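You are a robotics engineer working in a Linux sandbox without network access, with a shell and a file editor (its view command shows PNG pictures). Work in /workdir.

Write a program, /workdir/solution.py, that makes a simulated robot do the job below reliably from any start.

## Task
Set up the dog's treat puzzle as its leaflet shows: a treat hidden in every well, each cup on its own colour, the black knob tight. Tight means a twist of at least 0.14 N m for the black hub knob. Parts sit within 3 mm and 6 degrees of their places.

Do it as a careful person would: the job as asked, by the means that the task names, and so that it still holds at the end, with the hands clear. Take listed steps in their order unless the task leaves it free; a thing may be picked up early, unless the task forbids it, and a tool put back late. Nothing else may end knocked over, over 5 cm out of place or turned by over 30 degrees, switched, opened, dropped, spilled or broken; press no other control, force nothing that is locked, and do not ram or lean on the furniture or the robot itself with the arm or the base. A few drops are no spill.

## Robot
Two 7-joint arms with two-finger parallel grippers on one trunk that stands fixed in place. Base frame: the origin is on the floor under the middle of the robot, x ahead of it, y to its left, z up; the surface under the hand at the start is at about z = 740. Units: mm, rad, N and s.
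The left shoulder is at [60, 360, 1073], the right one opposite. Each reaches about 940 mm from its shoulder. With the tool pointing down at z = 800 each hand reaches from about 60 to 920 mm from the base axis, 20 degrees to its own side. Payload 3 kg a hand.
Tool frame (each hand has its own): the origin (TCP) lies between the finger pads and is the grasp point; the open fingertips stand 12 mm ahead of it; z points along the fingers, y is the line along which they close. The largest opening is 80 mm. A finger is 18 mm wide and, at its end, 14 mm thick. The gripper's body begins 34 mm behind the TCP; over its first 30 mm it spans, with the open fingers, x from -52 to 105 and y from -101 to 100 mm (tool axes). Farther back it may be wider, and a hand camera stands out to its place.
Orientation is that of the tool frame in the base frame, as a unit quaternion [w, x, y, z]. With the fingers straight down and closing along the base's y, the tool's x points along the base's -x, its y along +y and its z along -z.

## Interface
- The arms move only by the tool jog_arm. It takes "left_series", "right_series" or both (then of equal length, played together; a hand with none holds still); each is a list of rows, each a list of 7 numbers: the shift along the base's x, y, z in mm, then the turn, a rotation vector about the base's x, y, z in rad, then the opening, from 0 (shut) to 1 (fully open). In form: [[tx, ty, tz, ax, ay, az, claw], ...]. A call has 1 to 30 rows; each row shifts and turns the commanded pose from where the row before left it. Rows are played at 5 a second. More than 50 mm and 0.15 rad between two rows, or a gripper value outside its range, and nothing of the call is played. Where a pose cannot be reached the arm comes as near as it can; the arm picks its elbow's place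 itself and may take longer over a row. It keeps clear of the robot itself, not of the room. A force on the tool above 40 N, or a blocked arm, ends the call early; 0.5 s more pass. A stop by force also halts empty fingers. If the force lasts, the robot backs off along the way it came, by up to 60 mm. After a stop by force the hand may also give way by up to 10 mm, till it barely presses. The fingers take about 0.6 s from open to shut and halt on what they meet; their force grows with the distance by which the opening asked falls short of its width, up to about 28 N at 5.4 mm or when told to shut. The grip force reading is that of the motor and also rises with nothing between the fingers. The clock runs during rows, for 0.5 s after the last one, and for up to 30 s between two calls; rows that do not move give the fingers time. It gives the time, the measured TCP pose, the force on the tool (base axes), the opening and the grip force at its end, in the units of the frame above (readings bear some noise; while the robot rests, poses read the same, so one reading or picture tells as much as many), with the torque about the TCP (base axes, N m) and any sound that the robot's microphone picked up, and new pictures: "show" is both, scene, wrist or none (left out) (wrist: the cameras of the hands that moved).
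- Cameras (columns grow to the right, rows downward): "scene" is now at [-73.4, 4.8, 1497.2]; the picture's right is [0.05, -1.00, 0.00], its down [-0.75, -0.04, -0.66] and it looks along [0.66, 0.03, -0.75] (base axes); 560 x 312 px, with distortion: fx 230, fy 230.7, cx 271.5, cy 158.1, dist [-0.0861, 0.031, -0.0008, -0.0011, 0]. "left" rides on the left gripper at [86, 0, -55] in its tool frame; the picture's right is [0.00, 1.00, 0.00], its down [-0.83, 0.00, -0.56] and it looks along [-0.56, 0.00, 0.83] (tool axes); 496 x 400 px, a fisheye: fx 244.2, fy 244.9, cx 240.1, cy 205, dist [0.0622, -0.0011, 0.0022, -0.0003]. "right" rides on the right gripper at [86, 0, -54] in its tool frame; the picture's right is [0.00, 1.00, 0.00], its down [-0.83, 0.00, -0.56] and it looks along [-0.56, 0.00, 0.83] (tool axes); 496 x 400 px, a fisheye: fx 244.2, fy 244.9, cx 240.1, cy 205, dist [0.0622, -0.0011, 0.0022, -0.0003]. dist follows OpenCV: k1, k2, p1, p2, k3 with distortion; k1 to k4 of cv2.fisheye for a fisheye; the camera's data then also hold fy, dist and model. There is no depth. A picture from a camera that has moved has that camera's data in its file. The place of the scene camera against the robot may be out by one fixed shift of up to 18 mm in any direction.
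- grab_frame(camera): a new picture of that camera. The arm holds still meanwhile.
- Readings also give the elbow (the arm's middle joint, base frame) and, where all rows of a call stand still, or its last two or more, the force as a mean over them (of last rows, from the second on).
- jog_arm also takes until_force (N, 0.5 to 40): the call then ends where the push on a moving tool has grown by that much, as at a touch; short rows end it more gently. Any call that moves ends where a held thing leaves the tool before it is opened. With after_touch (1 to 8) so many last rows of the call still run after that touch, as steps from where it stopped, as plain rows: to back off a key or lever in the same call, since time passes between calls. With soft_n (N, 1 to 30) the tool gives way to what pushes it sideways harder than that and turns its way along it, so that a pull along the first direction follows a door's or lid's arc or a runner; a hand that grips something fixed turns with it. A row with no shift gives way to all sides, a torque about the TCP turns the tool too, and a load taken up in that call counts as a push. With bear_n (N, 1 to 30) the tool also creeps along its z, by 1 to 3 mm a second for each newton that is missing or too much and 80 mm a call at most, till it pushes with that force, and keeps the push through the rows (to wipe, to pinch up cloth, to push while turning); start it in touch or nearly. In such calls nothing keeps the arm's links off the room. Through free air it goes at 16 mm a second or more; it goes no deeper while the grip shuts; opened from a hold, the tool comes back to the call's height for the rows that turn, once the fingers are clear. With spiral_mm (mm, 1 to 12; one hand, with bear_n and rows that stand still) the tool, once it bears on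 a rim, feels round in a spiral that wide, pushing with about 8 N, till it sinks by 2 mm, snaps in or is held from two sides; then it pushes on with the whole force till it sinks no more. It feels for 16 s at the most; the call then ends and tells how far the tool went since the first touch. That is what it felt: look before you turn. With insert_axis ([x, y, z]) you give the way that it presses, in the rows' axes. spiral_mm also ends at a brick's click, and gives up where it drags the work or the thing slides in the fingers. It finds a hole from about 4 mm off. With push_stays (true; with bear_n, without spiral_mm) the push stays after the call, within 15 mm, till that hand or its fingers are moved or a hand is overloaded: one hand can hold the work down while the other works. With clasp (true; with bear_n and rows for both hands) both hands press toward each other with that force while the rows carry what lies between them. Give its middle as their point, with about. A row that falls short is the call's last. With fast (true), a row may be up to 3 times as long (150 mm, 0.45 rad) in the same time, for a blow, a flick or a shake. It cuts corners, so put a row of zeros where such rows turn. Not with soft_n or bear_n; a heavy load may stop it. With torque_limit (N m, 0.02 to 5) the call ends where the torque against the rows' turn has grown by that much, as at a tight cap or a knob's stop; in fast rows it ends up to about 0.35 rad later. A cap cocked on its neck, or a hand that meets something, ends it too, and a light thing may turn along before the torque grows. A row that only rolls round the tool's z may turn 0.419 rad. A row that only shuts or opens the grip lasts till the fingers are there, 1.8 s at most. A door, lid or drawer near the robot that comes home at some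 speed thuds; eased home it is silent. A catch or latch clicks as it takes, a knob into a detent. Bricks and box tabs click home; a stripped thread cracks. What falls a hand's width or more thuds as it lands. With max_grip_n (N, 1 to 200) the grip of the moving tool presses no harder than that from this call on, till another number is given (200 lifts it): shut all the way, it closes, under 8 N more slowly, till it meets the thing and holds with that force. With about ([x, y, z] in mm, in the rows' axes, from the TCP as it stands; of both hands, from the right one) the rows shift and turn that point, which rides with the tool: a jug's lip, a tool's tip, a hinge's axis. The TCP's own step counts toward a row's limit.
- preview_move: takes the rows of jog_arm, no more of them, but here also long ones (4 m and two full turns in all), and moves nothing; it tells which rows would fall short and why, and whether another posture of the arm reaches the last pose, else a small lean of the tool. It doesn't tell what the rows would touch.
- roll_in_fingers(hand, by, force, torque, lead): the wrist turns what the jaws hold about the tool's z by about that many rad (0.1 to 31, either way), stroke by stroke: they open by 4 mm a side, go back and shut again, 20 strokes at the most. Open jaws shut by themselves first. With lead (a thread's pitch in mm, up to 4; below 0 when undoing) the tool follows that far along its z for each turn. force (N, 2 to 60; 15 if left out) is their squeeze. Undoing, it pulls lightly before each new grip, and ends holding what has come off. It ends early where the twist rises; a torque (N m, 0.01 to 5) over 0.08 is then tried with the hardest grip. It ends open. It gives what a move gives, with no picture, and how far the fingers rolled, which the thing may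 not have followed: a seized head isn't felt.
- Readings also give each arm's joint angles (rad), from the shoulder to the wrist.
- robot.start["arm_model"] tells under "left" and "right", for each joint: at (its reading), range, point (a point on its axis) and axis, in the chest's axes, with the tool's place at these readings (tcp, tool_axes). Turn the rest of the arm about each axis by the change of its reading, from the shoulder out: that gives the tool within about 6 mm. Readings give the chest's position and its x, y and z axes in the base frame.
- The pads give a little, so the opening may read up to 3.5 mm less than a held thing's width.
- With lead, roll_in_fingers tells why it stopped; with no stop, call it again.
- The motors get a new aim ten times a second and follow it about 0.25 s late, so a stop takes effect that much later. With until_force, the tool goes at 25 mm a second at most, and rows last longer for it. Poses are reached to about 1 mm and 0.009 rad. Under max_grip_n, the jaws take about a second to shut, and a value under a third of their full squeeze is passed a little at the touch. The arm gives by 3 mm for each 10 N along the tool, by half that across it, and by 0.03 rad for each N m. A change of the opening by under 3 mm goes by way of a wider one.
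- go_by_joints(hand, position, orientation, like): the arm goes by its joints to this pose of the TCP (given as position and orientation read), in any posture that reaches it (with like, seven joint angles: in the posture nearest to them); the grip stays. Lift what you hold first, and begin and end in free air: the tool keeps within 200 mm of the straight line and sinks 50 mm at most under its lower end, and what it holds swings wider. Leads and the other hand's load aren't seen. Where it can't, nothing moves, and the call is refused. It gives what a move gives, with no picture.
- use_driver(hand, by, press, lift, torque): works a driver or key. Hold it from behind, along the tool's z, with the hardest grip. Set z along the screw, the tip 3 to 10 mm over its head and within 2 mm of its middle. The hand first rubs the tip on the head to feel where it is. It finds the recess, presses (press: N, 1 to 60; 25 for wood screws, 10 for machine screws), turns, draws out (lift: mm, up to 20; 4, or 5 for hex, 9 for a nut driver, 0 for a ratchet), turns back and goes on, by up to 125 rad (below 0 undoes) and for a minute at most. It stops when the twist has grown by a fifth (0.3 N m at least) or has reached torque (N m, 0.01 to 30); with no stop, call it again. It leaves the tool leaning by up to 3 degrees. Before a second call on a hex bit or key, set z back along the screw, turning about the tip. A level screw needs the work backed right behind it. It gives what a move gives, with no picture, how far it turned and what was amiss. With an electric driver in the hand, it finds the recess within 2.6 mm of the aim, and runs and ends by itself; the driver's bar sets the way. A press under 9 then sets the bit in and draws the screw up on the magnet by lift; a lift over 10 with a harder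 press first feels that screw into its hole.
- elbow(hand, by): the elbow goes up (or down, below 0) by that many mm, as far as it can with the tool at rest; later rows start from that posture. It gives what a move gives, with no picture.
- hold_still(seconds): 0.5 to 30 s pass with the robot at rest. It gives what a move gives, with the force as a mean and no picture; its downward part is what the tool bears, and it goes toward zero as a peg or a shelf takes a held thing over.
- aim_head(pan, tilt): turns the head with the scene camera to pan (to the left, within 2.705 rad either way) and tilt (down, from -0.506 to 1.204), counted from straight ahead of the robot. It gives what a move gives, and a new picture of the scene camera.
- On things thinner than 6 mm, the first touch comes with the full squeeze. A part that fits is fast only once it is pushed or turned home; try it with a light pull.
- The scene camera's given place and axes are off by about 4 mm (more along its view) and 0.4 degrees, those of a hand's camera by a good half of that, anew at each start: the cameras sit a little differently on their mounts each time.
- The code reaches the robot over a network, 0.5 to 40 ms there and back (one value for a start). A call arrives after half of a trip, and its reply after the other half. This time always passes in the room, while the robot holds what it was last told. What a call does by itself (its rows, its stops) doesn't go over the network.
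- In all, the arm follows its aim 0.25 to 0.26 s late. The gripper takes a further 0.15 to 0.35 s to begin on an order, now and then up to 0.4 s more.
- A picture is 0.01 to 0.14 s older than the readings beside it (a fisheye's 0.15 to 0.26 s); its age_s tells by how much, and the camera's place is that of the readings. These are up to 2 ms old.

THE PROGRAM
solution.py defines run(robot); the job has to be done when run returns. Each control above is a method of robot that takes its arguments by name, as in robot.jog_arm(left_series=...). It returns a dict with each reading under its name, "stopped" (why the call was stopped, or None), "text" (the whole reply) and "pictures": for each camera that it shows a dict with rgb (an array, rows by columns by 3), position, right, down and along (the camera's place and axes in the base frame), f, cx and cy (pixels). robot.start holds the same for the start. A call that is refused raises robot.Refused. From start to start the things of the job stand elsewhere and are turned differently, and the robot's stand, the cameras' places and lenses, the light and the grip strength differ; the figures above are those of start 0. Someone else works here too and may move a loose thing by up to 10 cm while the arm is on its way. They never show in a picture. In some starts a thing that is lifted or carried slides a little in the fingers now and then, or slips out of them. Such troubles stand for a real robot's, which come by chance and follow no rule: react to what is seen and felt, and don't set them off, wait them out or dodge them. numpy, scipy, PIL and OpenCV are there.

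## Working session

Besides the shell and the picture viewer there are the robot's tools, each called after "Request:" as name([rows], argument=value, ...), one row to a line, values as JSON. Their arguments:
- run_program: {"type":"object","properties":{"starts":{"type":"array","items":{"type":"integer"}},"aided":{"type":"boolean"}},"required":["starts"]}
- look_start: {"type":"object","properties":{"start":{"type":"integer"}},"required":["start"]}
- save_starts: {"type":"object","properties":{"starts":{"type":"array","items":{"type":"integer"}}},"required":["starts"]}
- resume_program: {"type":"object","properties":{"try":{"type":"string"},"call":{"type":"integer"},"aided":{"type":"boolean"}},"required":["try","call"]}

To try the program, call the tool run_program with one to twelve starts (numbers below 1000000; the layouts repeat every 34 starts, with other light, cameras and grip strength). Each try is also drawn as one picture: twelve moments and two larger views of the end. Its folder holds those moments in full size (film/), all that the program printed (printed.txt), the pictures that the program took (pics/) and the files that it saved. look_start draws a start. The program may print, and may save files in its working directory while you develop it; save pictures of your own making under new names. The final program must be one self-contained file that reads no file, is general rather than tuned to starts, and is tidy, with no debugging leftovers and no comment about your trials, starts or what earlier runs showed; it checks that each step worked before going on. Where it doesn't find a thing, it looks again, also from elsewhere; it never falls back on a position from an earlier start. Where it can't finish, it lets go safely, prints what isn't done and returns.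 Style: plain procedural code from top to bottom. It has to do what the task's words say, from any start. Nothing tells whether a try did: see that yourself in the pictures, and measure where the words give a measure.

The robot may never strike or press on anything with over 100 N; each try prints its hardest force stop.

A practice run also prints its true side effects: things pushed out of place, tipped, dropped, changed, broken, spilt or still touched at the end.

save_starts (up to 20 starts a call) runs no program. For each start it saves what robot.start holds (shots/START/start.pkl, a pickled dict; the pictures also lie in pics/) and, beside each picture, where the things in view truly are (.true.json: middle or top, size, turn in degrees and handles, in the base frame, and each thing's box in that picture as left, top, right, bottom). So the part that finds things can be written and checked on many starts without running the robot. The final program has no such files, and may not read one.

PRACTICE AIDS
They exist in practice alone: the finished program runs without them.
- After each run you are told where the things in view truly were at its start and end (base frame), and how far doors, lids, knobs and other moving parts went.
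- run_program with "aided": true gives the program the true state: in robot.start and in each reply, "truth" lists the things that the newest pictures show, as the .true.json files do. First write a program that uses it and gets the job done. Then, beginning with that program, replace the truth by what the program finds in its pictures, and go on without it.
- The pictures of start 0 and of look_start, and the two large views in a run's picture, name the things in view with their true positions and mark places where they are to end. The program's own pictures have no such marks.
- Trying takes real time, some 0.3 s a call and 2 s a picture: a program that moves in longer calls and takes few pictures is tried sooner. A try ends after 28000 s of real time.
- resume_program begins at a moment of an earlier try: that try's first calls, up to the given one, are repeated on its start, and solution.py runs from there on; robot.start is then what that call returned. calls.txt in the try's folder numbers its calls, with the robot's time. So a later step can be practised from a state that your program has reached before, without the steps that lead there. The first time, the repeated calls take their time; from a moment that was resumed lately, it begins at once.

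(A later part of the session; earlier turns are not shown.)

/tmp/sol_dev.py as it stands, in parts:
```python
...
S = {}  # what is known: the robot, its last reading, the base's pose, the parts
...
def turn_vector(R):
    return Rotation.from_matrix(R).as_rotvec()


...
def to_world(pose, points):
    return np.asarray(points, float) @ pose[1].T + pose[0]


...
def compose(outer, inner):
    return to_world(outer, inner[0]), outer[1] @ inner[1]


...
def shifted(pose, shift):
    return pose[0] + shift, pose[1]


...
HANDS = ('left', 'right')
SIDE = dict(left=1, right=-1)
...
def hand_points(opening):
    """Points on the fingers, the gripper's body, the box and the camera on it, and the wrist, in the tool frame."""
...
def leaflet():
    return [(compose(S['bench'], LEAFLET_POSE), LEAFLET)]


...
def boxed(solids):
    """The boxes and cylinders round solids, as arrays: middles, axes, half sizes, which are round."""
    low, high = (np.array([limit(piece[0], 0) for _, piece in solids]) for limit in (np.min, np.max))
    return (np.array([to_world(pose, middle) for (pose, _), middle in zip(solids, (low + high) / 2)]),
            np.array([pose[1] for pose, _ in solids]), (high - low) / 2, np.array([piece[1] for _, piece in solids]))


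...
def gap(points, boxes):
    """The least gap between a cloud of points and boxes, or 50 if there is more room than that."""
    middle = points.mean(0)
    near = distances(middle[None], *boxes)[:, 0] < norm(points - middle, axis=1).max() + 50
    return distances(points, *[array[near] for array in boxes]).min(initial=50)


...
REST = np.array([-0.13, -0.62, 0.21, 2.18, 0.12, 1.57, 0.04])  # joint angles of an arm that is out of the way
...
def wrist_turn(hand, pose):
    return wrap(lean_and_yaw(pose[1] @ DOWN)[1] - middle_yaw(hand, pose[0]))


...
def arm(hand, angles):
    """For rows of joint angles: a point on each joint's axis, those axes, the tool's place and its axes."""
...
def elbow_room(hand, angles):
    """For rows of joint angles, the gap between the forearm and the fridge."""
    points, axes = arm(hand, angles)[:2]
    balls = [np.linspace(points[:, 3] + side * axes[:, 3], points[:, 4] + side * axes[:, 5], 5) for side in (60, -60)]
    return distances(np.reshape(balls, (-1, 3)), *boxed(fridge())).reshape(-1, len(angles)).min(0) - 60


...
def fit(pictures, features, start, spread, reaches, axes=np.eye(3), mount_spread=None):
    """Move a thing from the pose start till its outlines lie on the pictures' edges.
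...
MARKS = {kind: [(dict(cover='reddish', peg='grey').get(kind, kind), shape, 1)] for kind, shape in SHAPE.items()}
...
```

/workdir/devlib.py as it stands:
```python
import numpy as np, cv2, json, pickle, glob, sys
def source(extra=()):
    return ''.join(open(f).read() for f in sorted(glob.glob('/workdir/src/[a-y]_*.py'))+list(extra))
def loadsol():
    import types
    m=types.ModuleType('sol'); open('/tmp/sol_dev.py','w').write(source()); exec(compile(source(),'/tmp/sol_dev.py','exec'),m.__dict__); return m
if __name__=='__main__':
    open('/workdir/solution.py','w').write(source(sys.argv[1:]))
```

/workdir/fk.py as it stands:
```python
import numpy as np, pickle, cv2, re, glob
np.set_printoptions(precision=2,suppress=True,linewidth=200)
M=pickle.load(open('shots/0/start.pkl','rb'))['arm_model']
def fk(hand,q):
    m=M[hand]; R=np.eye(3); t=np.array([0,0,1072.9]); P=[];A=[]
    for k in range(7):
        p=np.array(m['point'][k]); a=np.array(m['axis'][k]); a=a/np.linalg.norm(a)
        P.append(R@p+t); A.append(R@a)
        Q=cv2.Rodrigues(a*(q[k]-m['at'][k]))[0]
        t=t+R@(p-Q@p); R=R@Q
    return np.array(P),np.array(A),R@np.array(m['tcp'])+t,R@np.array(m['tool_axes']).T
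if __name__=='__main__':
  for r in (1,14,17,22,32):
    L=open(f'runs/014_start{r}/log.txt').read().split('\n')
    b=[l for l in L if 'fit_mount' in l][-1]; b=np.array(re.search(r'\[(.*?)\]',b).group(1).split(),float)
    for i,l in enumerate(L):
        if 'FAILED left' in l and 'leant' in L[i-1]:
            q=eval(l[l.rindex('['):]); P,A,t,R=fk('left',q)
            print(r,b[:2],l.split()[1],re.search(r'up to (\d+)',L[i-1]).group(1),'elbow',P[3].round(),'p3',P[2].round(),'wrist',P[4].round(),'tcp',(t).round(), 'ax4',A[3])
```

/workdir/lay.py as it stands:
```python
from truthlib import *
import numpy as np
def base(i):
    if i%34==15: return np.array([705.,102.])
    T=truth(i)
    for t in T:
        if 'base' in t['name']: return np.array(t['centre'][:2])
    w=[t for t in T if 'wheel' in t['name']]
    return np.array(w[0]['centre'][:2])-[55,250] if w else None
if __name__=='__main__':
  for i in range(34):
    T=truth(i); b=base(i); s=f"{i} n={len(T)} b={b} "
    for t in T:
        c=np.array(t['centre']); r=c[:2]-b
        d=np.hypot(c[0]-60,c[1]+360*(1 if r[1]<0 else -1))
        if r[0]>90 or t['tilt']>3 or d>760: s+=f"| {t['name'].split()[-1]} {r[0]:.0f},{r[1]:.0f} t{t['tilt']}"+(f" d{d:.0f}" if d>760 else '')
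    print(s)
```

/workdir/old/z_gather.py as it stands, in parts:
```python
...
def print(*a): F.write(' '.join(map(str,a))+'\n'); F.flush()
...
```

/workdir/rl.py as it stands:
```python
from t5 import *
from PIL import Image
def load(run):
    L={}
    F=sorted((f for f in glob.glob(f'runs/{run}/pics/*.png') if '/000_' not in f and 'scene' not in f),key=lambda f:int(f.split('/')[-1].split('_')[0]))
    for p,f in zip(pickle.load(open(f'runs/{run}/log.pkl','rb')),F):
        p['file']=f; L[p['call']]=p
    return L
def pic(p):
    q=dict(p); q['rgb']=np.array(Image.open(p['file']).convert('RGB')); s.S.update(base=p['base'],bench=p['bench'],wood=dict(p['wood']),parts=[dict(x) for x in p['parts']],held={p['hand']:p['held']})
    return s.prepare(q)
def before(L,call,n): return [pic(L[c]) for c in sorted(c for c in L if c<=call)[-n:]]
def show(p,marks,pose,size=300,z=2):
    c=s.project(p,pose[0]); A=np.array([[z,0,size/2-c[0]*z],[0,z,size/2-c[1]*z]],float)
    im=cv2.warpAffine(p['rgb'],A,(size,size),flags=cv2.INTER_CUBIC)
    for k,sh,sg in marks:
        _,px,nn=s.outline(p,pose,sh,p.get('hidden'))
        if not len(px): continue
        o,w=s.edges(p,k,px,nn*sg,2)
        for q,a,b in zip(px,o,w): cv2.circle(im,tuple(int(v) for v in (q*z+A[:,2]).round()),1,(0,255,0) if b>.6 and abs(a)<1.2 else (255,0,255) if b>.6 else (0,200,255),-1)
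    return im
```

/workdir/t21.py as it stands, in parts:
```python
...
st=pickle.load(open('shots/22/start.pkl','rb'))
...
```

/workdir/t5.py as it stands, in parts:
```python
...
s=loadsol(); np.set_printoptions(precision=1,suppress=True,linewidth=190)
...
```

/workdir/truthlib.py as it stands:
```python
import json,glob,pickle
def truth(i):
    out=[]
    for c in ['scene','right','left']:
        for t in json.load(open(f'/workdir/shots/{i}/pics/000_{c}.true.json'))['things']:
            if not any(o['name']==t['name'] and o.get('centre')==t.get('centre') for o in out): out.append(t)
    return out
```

```bash
cd /workdir && export OMP_NUM_THREADS=1 && cat > t31.py <<'EOF'
from rl import *
import collections
H=[p for p in pickle.load(open('data/holds.pkl','rb')) if p['true']['tilt']<100]
def old(picture,kind,hold):
    pose, axes, twist = s.compose(picture['tool'], hold), picture['tool'][1], [0.01, 0.02, 0.01]
    kept, shares, _ = s.fit([picture], s.MARKS[kind], pose, [0.6, 0.6, 0.6] + twist, (3, 2, 2), axes)
    tries = [s.fit([picture], s.MARKS[kind], s.shifted(pose, -s.Z * sag), [1.5, 0.6, 5] + twist, (9, 6, 4, 2, 2), axes) for sag in (0, 5, 10)]
    slid, better, _ = max(tries, key=lambda found: found[1][0])
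    return kept,shares[0],slid,better[0]
def new(picture,kind,hold,sx,sz):
    pose, axes, twist = s.compose(picture['tool'], hold), picture['tool'][1], [0.01, 0.02, 0.01]
    tries = [s.fit([picture], s.MARKS[kind], s.shifted(pose, -s.Z * sag), [sx, sx, sz] + [0.01]*3, (9, 6, 4, 2, 2)) for sag in (0, 5, 10)]
    slid, better, _ = max(tries, key=lambda found: found[1][0])
    return slid,better[0]
def one(p):
    q=pic(p); k,hold=p['held']; c=np.array(p['true']['centre']); E=lambda pose:(pose[0]-c)@p['tool'][1]
    kept,a,slid,b=old(q,k,hold); n1,b1=new(q,k,hold,0.15,5); n2,b2=new(q,k,hold,0.3,5)
    return dict(k=k,run=p['run'],call=p['call'],prior=E(s.compose(p['tool'],hold)),kept=E(kept),slid=E(slid),a=a,b=b,n1=E(n1),b1=b1,n2=E(n2),b2=b2,tool=p['tool'])
if __name__=='__main__':
    with mp.Pool(2) as pool: R=pool.map(one,H)
    pickle.dump(R,open('data/holdres.pkl','wb'))
    for k in s.SHAPE:
        r=[x for x in R if x['k']==k]; print(k,len(r))
        for name,f in dict(prior=lambda x:x['prior'],kept=lambda x:x['kept'],cur=lambda x:x['slid'] if x['b']>x['a']+.12 else x['kept'],n1=lambda x:x['n1'],n2=lambda x:x['n2']).items():
            e=np.array([f(x) for x in r]); print('   ',name.ljust(6),'mean',e.mean(0).round(2).tolist(),'sd',e.std(0).round(2).tolist(),'max',np.abs(e).max(0))
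EOF
time python3 t31.py
```

```text
treat 278
    prior  mean [0.12, 0.01, 0.14] sd [0.63, 0.31, 0.65] max [1.8 0.9 4.2]
    kept   mean [-0.06, 0.05, 0.11] sd [0.56, 0.37, 0.59] max [1.5 1.1 3.7]
    cur    mean [-0.19, 0.05, 0.25] sd [0.67, 0.37, 0.53] max [4.3 1.1 3.7]
    n1     mean [0.14, 0.01, 0.02] sd [0.84, 0.31, 0.67] max [5.  0.9 4.7]
    n2     mean [0.07, 0.02, 0.06] sd [0.78, 0.31, 0.66] max [5.7 0.9 5.2]
cover 70
    prior  mean [0.21, 0.03, 0.58] sd [0.66, 0.31, 0.58] max [2.1 0.7 2.4]
    kept   mean [-0.09, 0.2, 0.39] sd [0.49, 0.43, 0.49] max [1.3 1.  1.4]
    cur    mean [-0.09, 0.2, 0.39] sd [0.49, 0.43, 0.49] max [1.3 1.  1.4]
    n1     mean [0.19, 0.07, 0.09] sd [0.64, 0.29, 0.83] max [2.  0.6 3. ]
    n2     mean [0.13, 0.15, 0.17] sd [0.6, 0.34, 0.75] max [1.8 0.8 2.4]
peg 75
    prior  mean [-0.16, 0.02, -0.41] sd [0.84, 0.42, 0.71] max [2.4 1.7 2.2]
    kept   mean [-0.33, 0.04, -0.48] sd [0.76, 0.55, 0.72] max [2.  1.4 2.4]
    cur    mean [-0.39, 0.03, -0.54] sd [0.8, 0.55, 0.78] max [2.7 1.4 2.4]
    n1     mean [-0.03, 0.02, -0.35] sd [1.24, 0.43, 1.66] max [6.3 1.7 7.8]
    n2     mean [0.06, 0.02, -0.27] sd [1.45, 0.47, 1.82] max [6.8 1.7 7.8]
wheel 32
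    prior  mean [0.09, -0.0, 0.43] sd [0.55, 0.32, 0.57] max [1.  0.6 1.7]
    kept   mean [0.11, 0.14, 0.65] sd [0.48, 0.47, 0.32] max [0.9 1.1 1.3]
    cur    mean [0.11, 0.14, 0.65] sd [0.48, 0.47, 0.32] max [0.9 1.1 1.3]
    n1     mean [0.08, 0.06, 0.7] sd [0.51, 0.34, 0.41] max [0.9 0.7 1.4]
    n2     mean [0.06, 0.12, 0.73] sd [0.47, 0.43, 0.32] max [0.8 1.  1.3]
knob 33
    prior  mean [0.21, -0.0, 0.56] sd [0.5, 0.32, 0.44] max [1.2 0.7 1.6]
    kept   mean [0.03, 0.1, 0.56] sd [0.44, 0.42, 0.36] max [1.  1.  1.3]
    cur    mean [-0.37, 0.09, 0.72] sd [0.74, 0.42, 0.46] max [2.1 0.9 1.5]
    n1     mean [0.2, -0.0, 0.23] sd [0.51, 0.32, 0.62] max [1.2 0.7 1.4]
    n2     mean [0.16, 0.0, 0.27] sd [0.5, 0.34, 0.62] max [1.1 0.7 1.4]
green 31
    prior  mean [0.1, 0.04, 0.32] sd [0.55, 0.3, 0.58] max [1.1 0.7 1.5]
    kept   mean [0.02, 0.05, 0.44] sd [0.55, 0.61, 0.49] max [1.2 1.2 1.4]
    cur    mean [0.02, 0.05, 0.44] sd [0.55, 0.61, 0.49] max [1.2 1.2 1.4]
    n1     mean [0.1, 0.04, 0.43] sd [0.56, 0.33, 0.52] max [1.3 0.8 1.6]
    n2     mean [0.05, 0.04, 0.44] sd [0.55, 0.47, 0.52] max [1.2 1.  1.6]
yellow 26
    prior  mean [0.05, -0.04, 0.43] sd [0.58, 0.23, 0.53] max [1.5 0.6 1.4]
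    kept   mean [-0.06, -0.19, 0.54] sd [0.58, 0.54, 0.38] max [1.3 1.  1.3]
    cur    mean [-0.08, -0.2, 0.6] sd [0.56, 0.53, 0.36] max [1.3 1.  1.3]
    n1     mean [0.06, -0.08, 0.58] sd [0.61, 0.24, 0.41] max [1.5 0.6 1.6]
    n2     mean [-0.01, -0.14, 0.58] sd [0.59, 0.38, 0.41] max [1.4 0.7 1.5]
red 26
    prior  mean [-0.07, 0.04, 0.09] sd [0.65, 0.31, 1.2] max [1.5 0.6 3.9]
    kept   mean [-0.16, -0.06, 0.26] sd [0.47, 0.52, 1.15] max [1.1 0.9 3.8]
    cur    mean [-0.16, -0.06, 0.59] sd [0.47, 0.52, 0.35] max [1.1 0.9 1.2]
    n1     mean [-0.04, 0.01, 0.58] sd [0.64, 0.32, 0.54] max [1.5 0.6 2.1]
    n2     mean [-0.09, -0.04, 0.6] sd [0.6, 0.4, 0.54] max [1.4 0.7 2. ]
real	1m54.312s
user	3m34.480s
sys	0m8.340s
```

```bash
cd /workdir && export OMP_NUM_THREADS=1 && python3 - <<'EOF'
import pickle,numpy as np
np.set_printoptions(precision=1,suppress=True,linewidth=190)
R=pickle.load(open('data/holdres.pkl','rb'))
for x in R:
    d=x['tool'][1]@(x['n2']-x['prior'])
    if abs(x['prior'][2])>2.2 or (x['b2']>x['a']+.08 and d[2]<-1.5) or np.linalg.norm(x['n2'])>3:
        print(x['k'],x['run'],x['call'],'prior',x['prior'],'kept',x['kept'],f"{x['a']:.2f}",'slid',x['slid'],f"{x['b']:.2f}",'n2',x['n2'],f"{x['b2']:.2f}",'d',d)
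EOF
```

```text
peg 014_start1 462 prior [ 0.2 -0.1  1.2] kept [ 0.3 -0.1  1.3] 0.05 slid [ 1.  -0.1  7.8] 0.14 n2 [ 1.1 -0.   7.8] 0.14 d [-0.  -0.  -6.6]
treat 014_start2 87 prior [ 0.3  0.2 -2.8] kept [ 0.9  0.1 -2.1] 0.44 slid [-0.9  0.1  0.7] 0.93 n2 [ 0.2  0.1 -0.2] 0.90 d [ 0.  -0.1 -2.6]
peg 014_start20 1004 prior [-0.6 -0.8 -1.1] kept [-0.5 -1.  -0.9] 0.07 slid [ 6.5 -1.1  6.3] 0.07 n2 [ 6.8 -0.9  6.3] 0.07 d [  0.   -0.  -10.5]
treat 014_start22 181 prior [-0.3  0.1 -0. ] kept [0.1 0.5 0.4] 0.65 slid [-1.7  0.6  2.3] 0.78 n2 [-0.7  0.3  1.5] 0.73 d [-0.2  0.1 -1.6]
peg 014_start22 1040 prior [-1.4  0.7 -0.9] kept [-1.5  0.6 -1. ] 0.06 slid [5.9 0.8 5.2] 0.12 n2 [5.3 0.8 5.9] 0.13 d [-0.   0.  -9.6]
treat 017_start35 154 prior [-1.   0.6 -4.2] kept [-0.5  0.4 -3.7] 0.15 slid [-1.5  0.2  0.1] 0.93 n2 [-1.   0.4 -0.3] 0.86 d [ 0.1 -0.1 -3.9]
treat 017_start35 257 prior [-0.5  0.1  1.1] kept [-0.8 -0.   1.2] 0.83 slid [-4.3 -0.1  3.7] 0.96 n2 [-2.   0.   2.3] 0.89 d [-0.   0.2 -1.9]
red 017_start35 795 prior [-1.5  0.2 -3.6] kept [-1.  -0.6 -3.4] 0.22 slid [-0.9 -0.7  0.6] 0.89 n2 [-1.4 -0.4  1.1] 0.81 d [ 0.6  0.2 -4.7]
peg 017_start56 560 prior [-0.9  0.6 -1.9] kept [-0.9  0.4 -1.9] 0.04 slid [6.4 0.4 5.3] 0.09 n2 [6.2 0.6 5.2] 0.08 d [ -0.   0. -10.]
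cover 018_start41 389 prior [ 2.1 -0.2 -0.1] kept [ 0.5 -0.4 -0.8] 0.93 slid [-0.6 -0.5  0. ] 0.96 n2 [ 1.8 -0.2 -2.4] 0.71 d [ 0.3 -0.   2.3]
treat 018_start44 319 prior [ 0.  -0.  -3.8] kept [ 0.5 -0.  -3.4] 0.11 slid [-1.3 -0.1  1.5] 0.98 n2 [-0.1 -0.1  0.4] 0.95 d [ 0.  -0.1 -4.3]
peg 018_start48 591 prior [1.4 1.7 1.8] kept [1.  1.4 1.3] 0.21 slid [ 1.2  1.7 -0.1] 0.33 n2 [ 2.2  1.7 -1.1] 0.34 d [0. 0. 3.]
peg 018_start49 460 prior [-0.3  0.  -1. ] kept [-0.1 -0.1 -0.6] 0.48 slid [-1.2 -0.2  1.2] 0.66 n2 [-0.4 -0.1  0.6] 0.61 d [ 0.1 -0.1 -1.7]
treat 018_start53 278 prior [1.8 0.2 1.2] kept [1.2 0.3 0.4] 0.95 slid [1.  0.3 0.4] 0.97 n2 [ 3.1  0.2 -0.6] 0.69 d [-0.1 -0.3  2.1]
peg 018_start53 580 prior [ 0.7 -0.8 -0.9] kept [ 0.1 -0.9 -1.4] 0.46 slid [ 0.6 -0.9 -3. ] 0.51 n2 [ 0.7 -0.8 -3.1] 0.51 d [ 0.1 -0.   2.2]
treat 018_start55 143 prior [-0.3  0.2 -1.6] kept [ 0.3  0.4 -0.9] 0.53 slid [-0.8  0.5  0.8] 0.90 n2 [0.1 0.2 0. ] 0.83 d [ 0.1  0.  -1.7]
red 018_start62 774 prior [-0.9 -0.5 -3.9] kept [-0.7 -0.7 -3.8] 0.24 slid [-1.  -0.8  0.9] 0.67 n2 [-0.4 -0.7  0.3] 0.68 d [ 0.2 -0.  -4.3]
treat 018_start66 351 prior [-0.5 -0.1  0.2] kept [-0.5 -0.4  0.2] 0.81 slid [-0.8 -0.4  0.4] 0.82 n2 [-5.7 -0.1  5.2] 0.68 d [-0.1  0.2 -7.2]
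treat 020_start140 265 prior [ 0.8 -0.4 -2.5] kept [ 1.2 -0.5 -2. ] 0.53 slid [-0.5 -0.5  0.3] 0.94 n2 [ 0.7 -0.4 -0.6] 0.91 d [ 0.1  0.1 -1.9]
peg 020_start140 623 prior [ 0.8 -0.2 -2.2] kept [ 0.6 -0.4 -2.4] 0.51 slid [-0.1 -0.4 -1.7] 0.50 n2 [ 0.7 -0.3 -2.5] 0.50 d [ 0.1 -0.   0.3]
treat 020_start144 181 prior [ 0.8 -0.5 -2.9] kept [ 1.  -0.8 -2.7] 0.38 slid [-0.6 -0.6  0.4] 0.76 n2 [ 0.8 -0.5 -0.6] 0.64 d [ 0.1 -0.  -2.3]
peg 020_start152 512 prior [-1.2  0.4 -0.6] kept [-0.9  0.6 -0. ] 0.52 slid [-2.7  0.6  2.2] 0.68 n2 [-1.3  0.5  1.2] 0.63 d [ 0.1  0.1 -1.7]
cover 020_start163 488 prior [-0.1 -0.3 -2.4] kept [ 0.6 -0.1 -0.9] 0.85 slid [-0.6 -0.1  0.5] 0.92 n2 [-0.2 -0.2  0.1] 0.91 d [ 0.1  0.1 -2.4]
```

```bash
cd /workdir && for d in runs/01[4-9]_* runs/020_*; do grep -H -E "look_for_lost (left|right)|held thing|thud" $d/log.txt | sed -E 's/ F \[[^]]*\] T \[[^]]*\]//; s/ +/ /g; s/runs.//; s/.log.txt//' | cut -c1-200; done; echo; ls -d runs/01[4-9]_* runs/020_* | wc -l; grep -h -E "inspect -> .* t(1[0-9][0-9]|[3-9][0-9]) " runs/01[4-9]_*/log.txt runs/020_*/log.txt | grep -v "treat\|peg" | sed -E 's/ +/ /g' | cut -c1-150 | head -20
```

```text
014_start1:1096.7 #614 > jog_arm {} [-172.7 -150.3 74.3] w 0.0 | STOP hardest press of base, trunk or arm so far: 48 N / stops so far: 14 / stopped in row 9 (left hand): the held thing left the tool; 
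014_start1:1096.7 #614 look_for_lost left
014_start17: 438.8 #304 > jog_arm {} [-51.4 135.3 73.6] w 0.0 | STOP stops so far: 1 / stopped in row 10 (left hand): the held thing left the tool; the commanded pose is now the measured one
014_start17: 438.8 #304 look_for_lost left
014_start2: 238.6 #150 > jog_arm {} [-10. 30.5 67.1] w 0.1 | STOP stopped in row 14 (left hand): the held thing left the tool; the commanded pose is now the measured one
014_start2: 238.6 #150 look_for_lost left
018_start44: 298.1 #215 > jog_arm {} [ -1.3 -31.8 69.1] w 0.0 | STOP stopped in row 24 (left hand): the held thing left the tool; the commanded pose is now the measured one
018_start44: 298.1 #215 look_for_lost left
018_start53:1256.0 #742 > jog_arm {} [ 68.2 -99.7 74.6] w 0.0 | STOP stopped in row 12 (right hand): the held thing left the tool; the commanded pose is now the measured one
018_start53:1256.0 #742 look_for_lost right
020_start140: 164.9 #111 > jog_arm {} [-14.2 100.1 66.1] w 0.0 | STOP stopped in row 9 (left hand): the held thing left the tool; the commanded pose is now the measured one
020_start140: 164.9 #111 look_for_lost left
020_start140: 304.6 #237 > jog_arm {} [-91.7 154.7 67.5] w 0.3 | STOP stopped in row 8 (right hand): the held thing left the tool; the commanded pose is now the measured one
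020_start140: 304.6 #237 look_for_lost right
020_start152: 721.3 #558 > jog_arm {} [18. 71.6 68.5] w 0.0 | STOP stopped in row 11 (left hand): the held thing left the tool; the commanded pose is now the measured one
020_start152: 721.3 #558 look_for_lost left
020_start152: 754.2 #582 > jog_arm {} [22.7 93.7 70.6] w 0.1 | STOP stopped in row 8 (left hand): the held thing left the tool; the commanded pose is now the measured one
020_start152: 754.2 #582 look_for_lost left
020_start162: 232.6 #168 > jog_arm {} [ -8.3 -150.3 64.7] w 0.0 | STOP stopped in row 10 (left hand): the held thing left the tool; the commanded pose is now the measured one
020_start162: 232.6 #168 look_for_lost left

43
1136.8 #634 inspect -> left green([-363.5 -199.2 -19. ] l2 y112.0) s2.07 err[-0.6 -0.8 -0.3] t180 y-138.0
 746.2 #501 inspect -> right knob([ 141.3 -259.2 -20.2] l35 y2.0) s1.97 err[ 1.1 -0.1 -0.3] t35 y174.0
1114.8 #647 inspect -> left knob([-46.6 58. 8.4] l4 y-64.4) s1.90 err[ 0.6 0.3 -0.8] t177 y0.0
1149.3 #653 inspect -> left knob([-46.4 58.8 13.4] l7 y72.3) s1.84 err[0.9 1. 4.2] t177 y0.0
1184.0 #675 inspect -> left knob([-19.7 202.8 -19.3] l1 y-110.2) s2.01 err[ 0.6 0.1 -0.5] t180 y17.0
1218.3 #681 inspect -> left knob([-19.5 202.8 -19.1] l2 y-137.3) s1.99 err[ 0.8 0.1 -0.3] t180 y17.0
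1252.7 #687 inspect -> left knob([-19.8 202.8 -19.2] l1 y-139.9) s1.98 err[ 0.5 -0. -0.4] t180 y17.0
1287.1 #693 inspect -> left knob([-19.9 202.7 -19.4] l0 y-136.7) s2.05 err[ 0.3 -0.1 -0.6] t180 y17.0
1324.6 #702 inspect -> left knob([-19.7 202.7 -19.3] l0 y-67.7) s2.05 err[ 0.6 -0. -0.5] t180 y17.0
1359.0 #708 inspect -> left knob([-19.6 202.9 -19.3] l1 y-60.2) s2.03 err[ 0.6 0.1 -0.5] t180 y17.0
1393.5 #714 inspect -> left knob([-19.8 202.7 -19.3] l0 y89.7) s2.03 err[ 0.5 -0.1 -0.5] t180 y17.0
1427.9 #720 inspect -> left knob([-19.7 202.8 -19.2] l1 y-178.2) s2.03 err[ 0.6 0. -0.4] t180 y17.0
1462.2 #726 inspect -> left knob([-19.6 203. -19.3] l0 y28.1) s2.03 err[ 0.7 0.2 -0.5] t180 y17.0
1496.6 #732 inspect -> left knob([-19.8 202.9 -19.3] l1 y-161.0) s2.03 err[ 0.5 0.1 -0.5] t180 y17.0grep: runs/015_start9/log.txt: No such file or directory
grep: runs/016_start22/log.txt: No such file or directory
```

```bash
cd /workdir && grep -n "peg" runs/020_start163/log.txt | grep -v offset_of | sed -E 's/ +/ /g' | cut -c1-190 | head -30
```

```text
20: peg([ 172.2 -257.3 -14. ] l0 y0.0) s1.82 err[ 0.6 0.4 -0.1] t0 y-75.0
25: peg([-136.4 -235.9 -5. ] l0 y0.0) s1.71 err[ 0. -1.2 -0.1] t0 y6.0
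169: 726.9 #522 bring peg [12 95 6] barred 0
170: 737.9 #528 inspect -> left peg([-136. -234.9 -5. ] l0 y0.0) s1.75 err[ 0.4 -0.2 -0.1] t0 y6.0
174: 746.8 #531 bring peg [12 95 6] barred 1
175: 753.8 #537 inspect -> left GONE peg([-136. -234.9 -5. ] l0 y0.0) s1.75 err[29.4 63.8 -0.1] t180 y-46.0
176: 753.8 #537 search peg
182: peg([ 172.2 -258. -14. ] l0 y0.0) s1.87 err[ 0.6 -0.3 -0.1] t0 y-75.0
185: peg([-165. -300.2 -13.6] l4 y117.2) s1.61 err[ 0.4 -1.5 -8.7] t180 y-46.0
187: 822.5 #592 bring peg [12 95 6] barred 1
188: 863.9 #598 inspect -> right peg([ 172.2 -257.6 -14. ] l0 y0.0) s2.03 err[ 0.6 0.1 -0.1] t0 y-75.0
191: 882.4 #607 pick -> True w21.8 [peg ([ 4.7 0. 16.4] l23 y45.0)]
197: 910.7 #623 bring peg [ 12 -95 6] barred 1
198: 931.3 #635 inspect -> left peg([-165.2 -299.4 -13.8] l2 y0.0) s1.81 err[ 0.3 -0.7 -8.9] t180 y-46.0
201: 948.1 #644 pick -> True w20.9 [peg ([-0.1 0. 17.5] l0 y-90.0)]
234:1057.9 #741 bring peg [ 12 -95 6] barred 2
235:1071.1 #750 inspect -> left peg([ -86.9 -200.7 -8.8] l8 y-1.6) s1.57 err[ 2.6 -0.9 -3.9] t180 y-46.0
238:1087.8 #759 pick -> True w20.8 [peg ([-0.3 0. 17.4] l0 y-90.0)]
271:1233.0 #855 bring peg [ 12 -95 6] barred 3
272:1256.9 #870 inspect -> left GONE peg([ -90. -200. -5.] l0 y0.0) s0.00 err[ 0.4 3.7 -0.1] t180 y-45.0
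273:1256.9 #870 search peg
281: peg([ -89.8 -204.4 -13.8] l2 y0.0) s1.78 err[ 0.6 -0.7 -8.9] t180 y-45.0
284:1324.4 #922 bring peg [ 12 -95 6] barred 3
285:1372.0 #934 inspect -> right peg([ -90.2 -204. -4.7] l3 y79.4) s1.55 err[ 0.2 -0.3 0.2] t180 y-45.0
289:1390.0 #946 bring peg [ 12 -95 6] barred 4
290:1402.3 #955 inspect -> right peg([ -92.4 -203.8 -11.2] l6 y147.2) s1.58 err[-1.9 0.9 -6.3] t180 y-44.0
293:1420.9 #967 pick -> True w20.8 [peg ([ 0.3 0. 17.6] l0 y-60.0)]
326:1547.1 #1053 bring peg [ 12 -95 6] barred 5
327:1558.8 #1062 inspect -> right peg([ -89.9 -203.7 -8.6] l5 y-9.2) s1.58 err[ 1.5 -2. -3.7] t180 y-59.0
330:1575.2 #1072 pick -> True w20.4 [peg ([ 0.2 0. 17.4] l0 y45.0)]
```

```bash
cd /workdir && sed -n 169,176p runs/020_start163/log.txt | cut -c1-330; for r in 020_start152 018_start53 014_start1; do echo == $r; grep -A12 "look_for_lost [lr]" runs/$r/log.txt | grep -v "^        [a-z]* *(" | sed -E 's/ +/ /g' | cut -c1-150 | head -32; done
```

```text
 726.9 #522 bring peg [12 95  6] barred 0
 737.9 #528  inspect -> left peg([-136.  -234.9   -5. ] l0 y0.0) s1.75 err[ 0.4 -0.2 -0.1] t0 y6.0
 737.9 #528  make_plan -> left ([-136.  -234.9   12.5] l0 y-105.0) o41 None
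 746.8 #531   still_there -> MOVED [82 75  0] fill0.02 err[29.4 63.8 -0.1] t180 y-46.0
 746.8 #531  pick -> False w41.4 None
 746.8 #531 bring peg [12 95  6] barred 1
 753.8 #537  inspect -> left GONE peg([-136.  -234.9   -5. ] l0 y0.0) s1.75 err[29.4 63.8 -0.1] t180 y-46.0
 753.8 #537 search peg
== 020_start152
 721.3 #558 look_for_lost left
 726.3 #564 update -> 
 726.3 #564 look_for_lost -> None
 726.3 #564 bring wheel [ 0 0 10] barred 0
 736.5 #570 inspect -> left wheel([ 42. 181.8 -12. ] l6 y-3.6) s1.83 err[-0.3 1. -0.3] t6 y-94.0
 736.5 #570 make_plan -> left ([ 41.8 182.8 -2.1] l6 y-78.6) o45 None
 742.9 #573 still_there -> [ 0.1 -0.1 0.6] err[-0.2 0.9 0.3] t6 y-94.0 [82 76 78] fill0.84
 752.2 #580 pick -> True w25.7 [wheel ([-0.1 0. 10.6] l0 y-75.0)]
--
 754.2 #582 look_for_lost left
 759.0 #588 update -> 
 759.0 #588 look_for_lost -> None
 759.0 #588 bring wheel [ 0 0 10] barred 0
 769.2 #594 inspect -> left wheel([ 41.6 180.7 -11.8] l6 y-7.7) s1.80 err[-0.7 0.9 -0.1] t6 y-98.0
 769.2 #594 make_plan -> left ([ 41.4 181.8 -1.9] l6 y-82.7) o45 None
 777.5 #597 still_there -> [ 0.1 -0. 0.3] err[-0.6 0.8 0.1] t6 y-98.0 [85 72 78] fill0.84
 785.0 #602 pick -> True w25.6 [wheel ([ 0.2 -0. 10.6] l0 y-75.0)]
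== 018_start53
1256.0 #742 look_for_lost right
1261.9 #748 update -> 
1261.9 #748 look_for_lost -> None
1261.9 #748 bring green [75 0 17] barred 0
1271.3 #754 inspect -> right green([ 71. -227.4 -9.9] l0 y0.0) s2.12 err[ 1. -0.3 -0. ] t0 y-95.0
1271.3 #754 make_plan -> right ([ 69.5 -229.9 0.2] l30 y60.0) o62 None
1277.4 #757 still_there -> [-0. 0. -0.4] err[ 1. -0.2 -0.5] t0 y-95.0 [97 96 92] fill0.95
1287.0 #764 pick -> True w41.1 [green ([ 2.8 0. 10.6] l30 y60.0)]
1290.2 #767 check_hold -> ([ 2.6 -0.4 10.4] l30 y60.0) pitch-30.0 err[ 0.5 -0.4 -0.8] t1 y-125.0 [90] [90] [90] [16]
1290.2 #767 follow_base -> True [754.4 51.5 775.9] y-0.05 [80]
== 014_start1
1096.7 #614 look_for_lost left
1100.5 #620 update -> 
1100.5 #620 look_for_lost -> None
1100.5 #620 bring green [75 0 17] barred 0
1100.5 #620 make_plan -> left ([-368.1 -198.7 -15.1] l51 y0.9) o62 [([-280. -159.9 -14. ] l90 y120.0) [-90 90]]
1100.5 #621 PREVIEW left hand would fall short: row 5 (row 5: the arm would meet the other arm; short by 43.0 mm and 0.052 rad; no clear posture reach
1100.5 #622 PREVIEW left hand would fall short: row 4, 5, 6 (row 4: the arm would meet the other arm; short by 9.0 mm and 0.0 rad; no clear posture re
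1134.1 #626 PREVIEW left hand would fall short: row 1, 2, 3 (row 1: the arm would meet the other arm; short by 4.0 mm and 0.0 rad; no clear posture re
1134.1 #627 PREVIEW left hand would fall short: row 2, 3 (row 2: the arm would meet the other arm; short by 55.0 mm and 0.14 rad; no clear posture rea
1134.1 #628 PREVIEW left hand would fall short: row 2 (row 2: the arm would meet the other arm; short by 26.0 mm and 0.122 rad; no clear posture reach
```

```bash
cd /workdir && export OMP_NUM_THREADS=1 && cat > t32.py <<'EOF'
from t21 import *
from scipy.optimize import least_squares
s.S['bench']=s.S['base']=(np.array([655,-50,776.]),np.eye(3))
M=st['arm_model']; print(np.array(M['left']['range']).T, np.array(M['right']['range']).T)
for h in s.HANDS:
    A=s.arm(h,s.REST[None]); print(h,'rest',A[2][0],A[3][0].T.round(2).tolist(),'elbow',A[0][0,3])
lo,hi=np.array(M['left']['range']).T
def ik(h,P,R,q0,w=0.02):
    def f(q):
        _,_,p,r=s.arm(h,q[None]); return np.r_[(p[0]-P)/300,s.turn_vector(r[0]@R.T),w*(q-q0)]
    q=least_squares(f,q0,bounds=(lo+.1,hi-.1)).x
    q0=q; w=1e-4
    return least_squares(f,q,bounds=(lo+.1,hi-.1)).x
for x in (400,450,500):
  for z in (950,1000):
    for name,xa in (('cam up',s.Z),('cam fwd',s.X),('cam back',-s.X)):
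        R=np.array([xa,np.cross(-s.Y,xa),-s.Y]).T
        for j5 in (1.5,-1.5):
          best=None
          for j7 in (-2,0,2):
            q0=s.REST.copy(); q0[4]=j5; q0[6]=j7
            q=ik('left',np.array([x,45,z]),R,q0); A=s.arm('left',q[None]); e=np.linalg.norm(A[2][0]-[x,45,z])
            if e<1 and (best is None or np.abs(q-s.REST).sum()<np.abs(best-s.REST).sum()): best=q
          if best is not None:
            q=best; A=s.arm('left',q[None]); print(x,z,name,q,'elbow',A[0][0,3].round(),'room',s.elbow_room('left',q[None]).round(),'spare',np.minimum(q-lo,hi-q).min().round(2))
EOF
python3 t32.py
```

```text
[[-2.86 -1.73 -2.86  0.1  -2.86 -0.58 -3.65]
 [ 2.86  1.73  2.86  3.04  2.86  3.12  2.08]] [[-2.86 -1.73 -2.86  0.1  -2.86 -0.58 -3.65]
 [ 2.86  1.73  2.86  3.04  2.86  3.12  2.08]]
left rest [ 416.69  298.08 1252.06] [[-1.0, 0.0, -0.0], [0.0, 1.0, 0.0], [0.0, 0.0, -1.0]] elbow [ -54.65  327.54 1376.95]
right rest [ 416.61 -298.39 1252.16] [[-1.0, -0.0, -0.0], [-0.0, 1.0, -0.0], [0.0, -0.0, -1.0]] elbow [ -54.82 -327.74 1376.94]Traceback (most recent call last):
  File "/workdir/t32.py", line 22, in <module>
    q=ik('left',np.array([x,45,z]),R,q0); A=s.arm('left',q[None]); e=np.linalg.norm(A[2][0]-[x,45,z])
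  File "/workdir/t32.py", line 11, in ik
    q=least_squares(f,q0,bounds=(lo+.1,hi-.1)).x
      ~~~~~~~~~~~~~^^^^^^^^^^^^^^^^^^^^^^^^^^^
    return func(*args, **kwargs)
    raise ValueError("Initial guess is outside of provided bounds")
ValueError: Initial guess is outside of provided bounds
```

```bash
cd /workdir && export OMP_NUM_THREADS=1 && sed -i 's/for j7 in (-2,0,2)/for j7 in (-2.5,-0.8,1)/' t32.py && python3 t32.py | tail -n +4
```

```text
left rest [ 416.69  298.08 1252.06] [[-1.0, 0.0, -0.0], [0.0, 1.0, 0.0], [0.0, 0.0, -1.0]] elbow [ -54.65  327.54 1376.95]
right rest [ 416.61 -298.39 1252.16] [[-1.0, -0.0, -0.0], [-0.0, 1.0, -0.0], [0.0, -0.0, -1.0]] elbow [ -54.82 -327.74 1376.94]
400 950 cam up [0.02 0.17 0.3  2.66 1.87 1.42 0.29] elbow [ 190.  332. 1371.] room [6.] spare 0.38
400 950 cam up [ 2.16 -1.59 -2.05  2.28 -2.46 -0.4  -2.63] elbow [ 296.  581. 1029.] room [-172.] spare 0.14
400 950 cam fwd [-0.    0.17  0.33  2.66  1.86  1.42  1.86] elbow [ 190.  333. 1371.] room [5.] spare 0.21
400 950 cam fwd [ 2.15 -1.6  -2.04  2.28 -2.51 -0.39 -1.01] elbow [ 295.  582. 1026.] room [-173.] spare 0.12
400 950 cam back [ 0.05  0.17  0.28  2.66  1.87  1.43 -1.27] elbow [ 189.  330. 1371.] room [8.] spare 0.38
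400 1000 cam up [-0.   -0.01  0.34  2.7   1.88  1.43  0.43] elbow [ 135.  332. 1389.] room [23.] spare 0.34
400 1000 cam up [ 2.14 -1.5  -1.96  2.35 -2.37 -0.38 -2.6 ] elbow [ 295.  587. 1064.] room [-167.] spare 0.2
400 1000 cam fwd [-1.25  0.21  1.59  2.69  1.8   1.24  1.96] elbow [ 158.  393. 1383.] room [-32.] spare 0.12
400 1000 cam fwd [ 2.13 -1.51 -1.95  2.34 -2.42 -0.37 -0.98] elbow [ 294.  587. 1061.] room [-166.] spare 0.2
400 1000 cam back [-0.   -0.01  0.34  2.7   1.88  1.43 -1.14] elbow [ 135.  332. 1389.] room [23.] spare 0.34
450 950 cam up [0.02 0.26 0.27 2.52 1.81 1.41 0.35] elbow [ 217.  334. 1358.] room [3.] spare 0.52
450 950 cam up [ 2.24 -1.6  -1.97  2.08 -2.65 -0.48 -2.36] elbow [ 315.  560. 1030.] room [-152.] spare 0.1
450 950 cam fwd [-0.01  0.26  0.3   2.52  1.81  1.4   1.92] elbow [ 217.  337. 1358.] room [1.] spare 0.16
450 950 cam fwd [ 2.24 -1.6  -1.97  2.08 -2.65 -0.48 -0.79] elbow [ 315.  560. 1030.] room [-152.] spare 0.1
450 950 cam back [ 0.05  0.25  0.24  2.52  1.82  1.41 -1.22] elbow [ 216.  332. 1359.] room [6.] spare 0.52
450 1000 cam up [-0.    0.11  0.3   2.55  1.82  1.41  0.46] elbow [ 172.  336. 1379.] room [4.] spare 0.48
450 1000 cam up [ 2.23 -1.47 -1.93  2.15 -2.47 -0.48 -2.42] elbow [ 315.  564. 1075.] room [-157.] spare 0.1
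450 1000 cam fwd [-1.06  0.53  1.4   2.54  1.61  0.97  1.98] elbow [ 215.  471. 1338.] room [-86.] spare 0.1
450 1000 cam fwd [ 2.23 -1.48 -1.92  2.15 -2.49 -0.47 -0.83] elbow [ 315.  564. 1073.] room [-157.] spare 0.1
450 1000 cam back [ 0.01  0.1   0.29  2.55  1.82  1.41 -1.11] elbow [ 171.  335. 1379.] room [5.] spare 0.48
500 950 cam up [0.02 0.35 0.24 2.37 1.77 1.39 0.41] elbow [ 242.  336. 1343.] room [1.] spare 0.67
500 950 cam fwd [-0.01  0.35  0.28  2.37  1.76  1.38  1.98] elbow [ 243.  340. 1343.] room [-2.] spare 0.1
500 950 cam back [ 0.06  0.34  0.21  2.37  1.77  1.4  -1.16] elbow [ 241.  333. 1343.] room [4.] spare 0.67
500 1000 cam up [0.   0.21 0.27 2.4  1.77 1.39 0.51] elbow [ 204.  338. 1365.] room [-0.] spare 0.63
500 1000 cam fwd [-1.15  1.61  1.44  2.53  0.11  0.19 -3.39] elbow [ 264.  614. 1050.] room [-129.] spare 0.12
500 1000 cam back [ 0.02  0.21  0.25  2.4   1.78  1.39 -1.06] elbow [ 204.  336. 1365.] room [1.] spare 0.63
```

```bash
cd /workdir && export OMP_NUM_THREADS=1 && cat > t33.py <<'EOF'
from t21 import *
from scipy.optimize import least_squares
from scipy.spatial.distance import cdist
from lay import base
B=np.array([base(i) for i in range(34)]); print(B.min(0),B.max(0))
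s.S['bench']=s.S['base']=(np.array([B[:,0].min(),B[:,1].min(),776.]),np.eye(3))
M=st['arm_model']
lo,hi=np.array(M['left']['range']).T
def ik(h,P,R,q0,w=0.02):
    def f(q):
        _,_,p,r=s.arm(h,q[None]); return np.r_[(p[0]-P)/300,s.turn_vector(r[0]@R.T),w*(q-q0)]
    q=least_squares(f,q0,bounds=(lo+.1,hi-.1)).x
    q0=q; w=1e-4
    return least_squares(f,q,bounds=(lo+.1,hi-.1)).x
Q={}
for h,xa,y in (('left',s.Z,0),('right',-s.X,-100)):
    za=-s.Y*s.SIDE[h]; R=np.array([xa,np.cross(za,xa),za]).T
    q0=s.REST.copy(); q0[4]=1.5; q0[6]=-.5
    Q[h]=ik(h,np.array([440,y,980]),R,q0).round(2); print(h,Q[h].tolist(),s.arm(h,Q[h][None])[2])
READY=ik('left',np.array([440,230,920]),s.DOWN,s.REST).round(2); print(READY.tolist())
def cloud(h,q,o=60):
    _,_,p,R=s.arm(h,q[None]); return s.to_world((p[0],R[0]),s.hand_points(o))
for h in s.HANDS:
    o=s.HANDS[h=='left']
    for name,q0 in (('rest',s.REST),('ready',READY)):
        path=np.linspace(q0,Q[h],15)
        print(h,name,'room',s.elbow_room(h,path).min().round(),'z',np.array([cloud(h,q)[:,2].min()-776 for q in path]).round(),'other',np.array([cdist(cloud(h,q),cloud(o,Q[o])).min() for q in path]).round()[-6:],'leaflet',min(s.gap(cloud(h,q),s.boxed(s.leaflet())) for q in path))
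    print(s.arm(h,path[::2])[2].round().T)
    _,_,p,R=s.arm(h,Q[h][None]); print('wrist_turn',s.wrist_turn(h,(p[0],R[0])))
EOF
python3 t33.py
```

```text
[655. -48.] [755. 152.]
left [0.05, 0.19, 0.37, 2.51, 1.92, 1.34, 0.4] [[440.7   -0.99 980.09]]
right [-0.08, 0.11, 0.23, 2.61, 1.7, 1.49, -1.16] [[ 441.39 -100.95  982.77]]
[-0.05, -0.18, 0.39, 2.71, 0.12, 0.6, 0.24]
left rest room 15.0 z [464. 429. 398. 370. 346. 326. 301. 279. 260. 244. 231. 217. 197. 174. 143.] other [128. 110.  95.  86.  81.  80.] leaflet 50.0
left ready room 16.0 z [132. 120. 111. 103.  98.  96.  98. 102. 109. 115. 119. 125. 132. 142. 143.] other [134. 116. 102.  91.  84.  80.] leaflet 50.0
[[441. 419. 400. 386. 382. 390. 409. 441.]
 [233. 211. 180. 141.  98.  57.  23.  -1.]
 [920. 905. 897. 898. 909. 928. 953. 980.]]
wrist_turn 3.113757916227038
right rest room 639.0 z [464. 428. 394. 364. 337. 312. 281. 254. 229. 207. 186. 166. 146. 126. 105.] other [125. 108.  96.  87.  81.  80.] leaflet 50.0
right ready room 592.0 z [132. 120. 108.  98.  91.  86.  84.  79.  73.  71.  72.  76.  83.  93. 105.] other [97. 86. 78. 74. 77. 80.] leaflet 50.0
[[ 441.  416.  393.  377.  373.  383.  406.  441.]
 [-233. -230. -214. -188. -159. -131. -110. -101.]
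 [ 920.  903.  894.  895.  906.  926.  953.  983.]]
wrist_turn -1.3781153355033016
```

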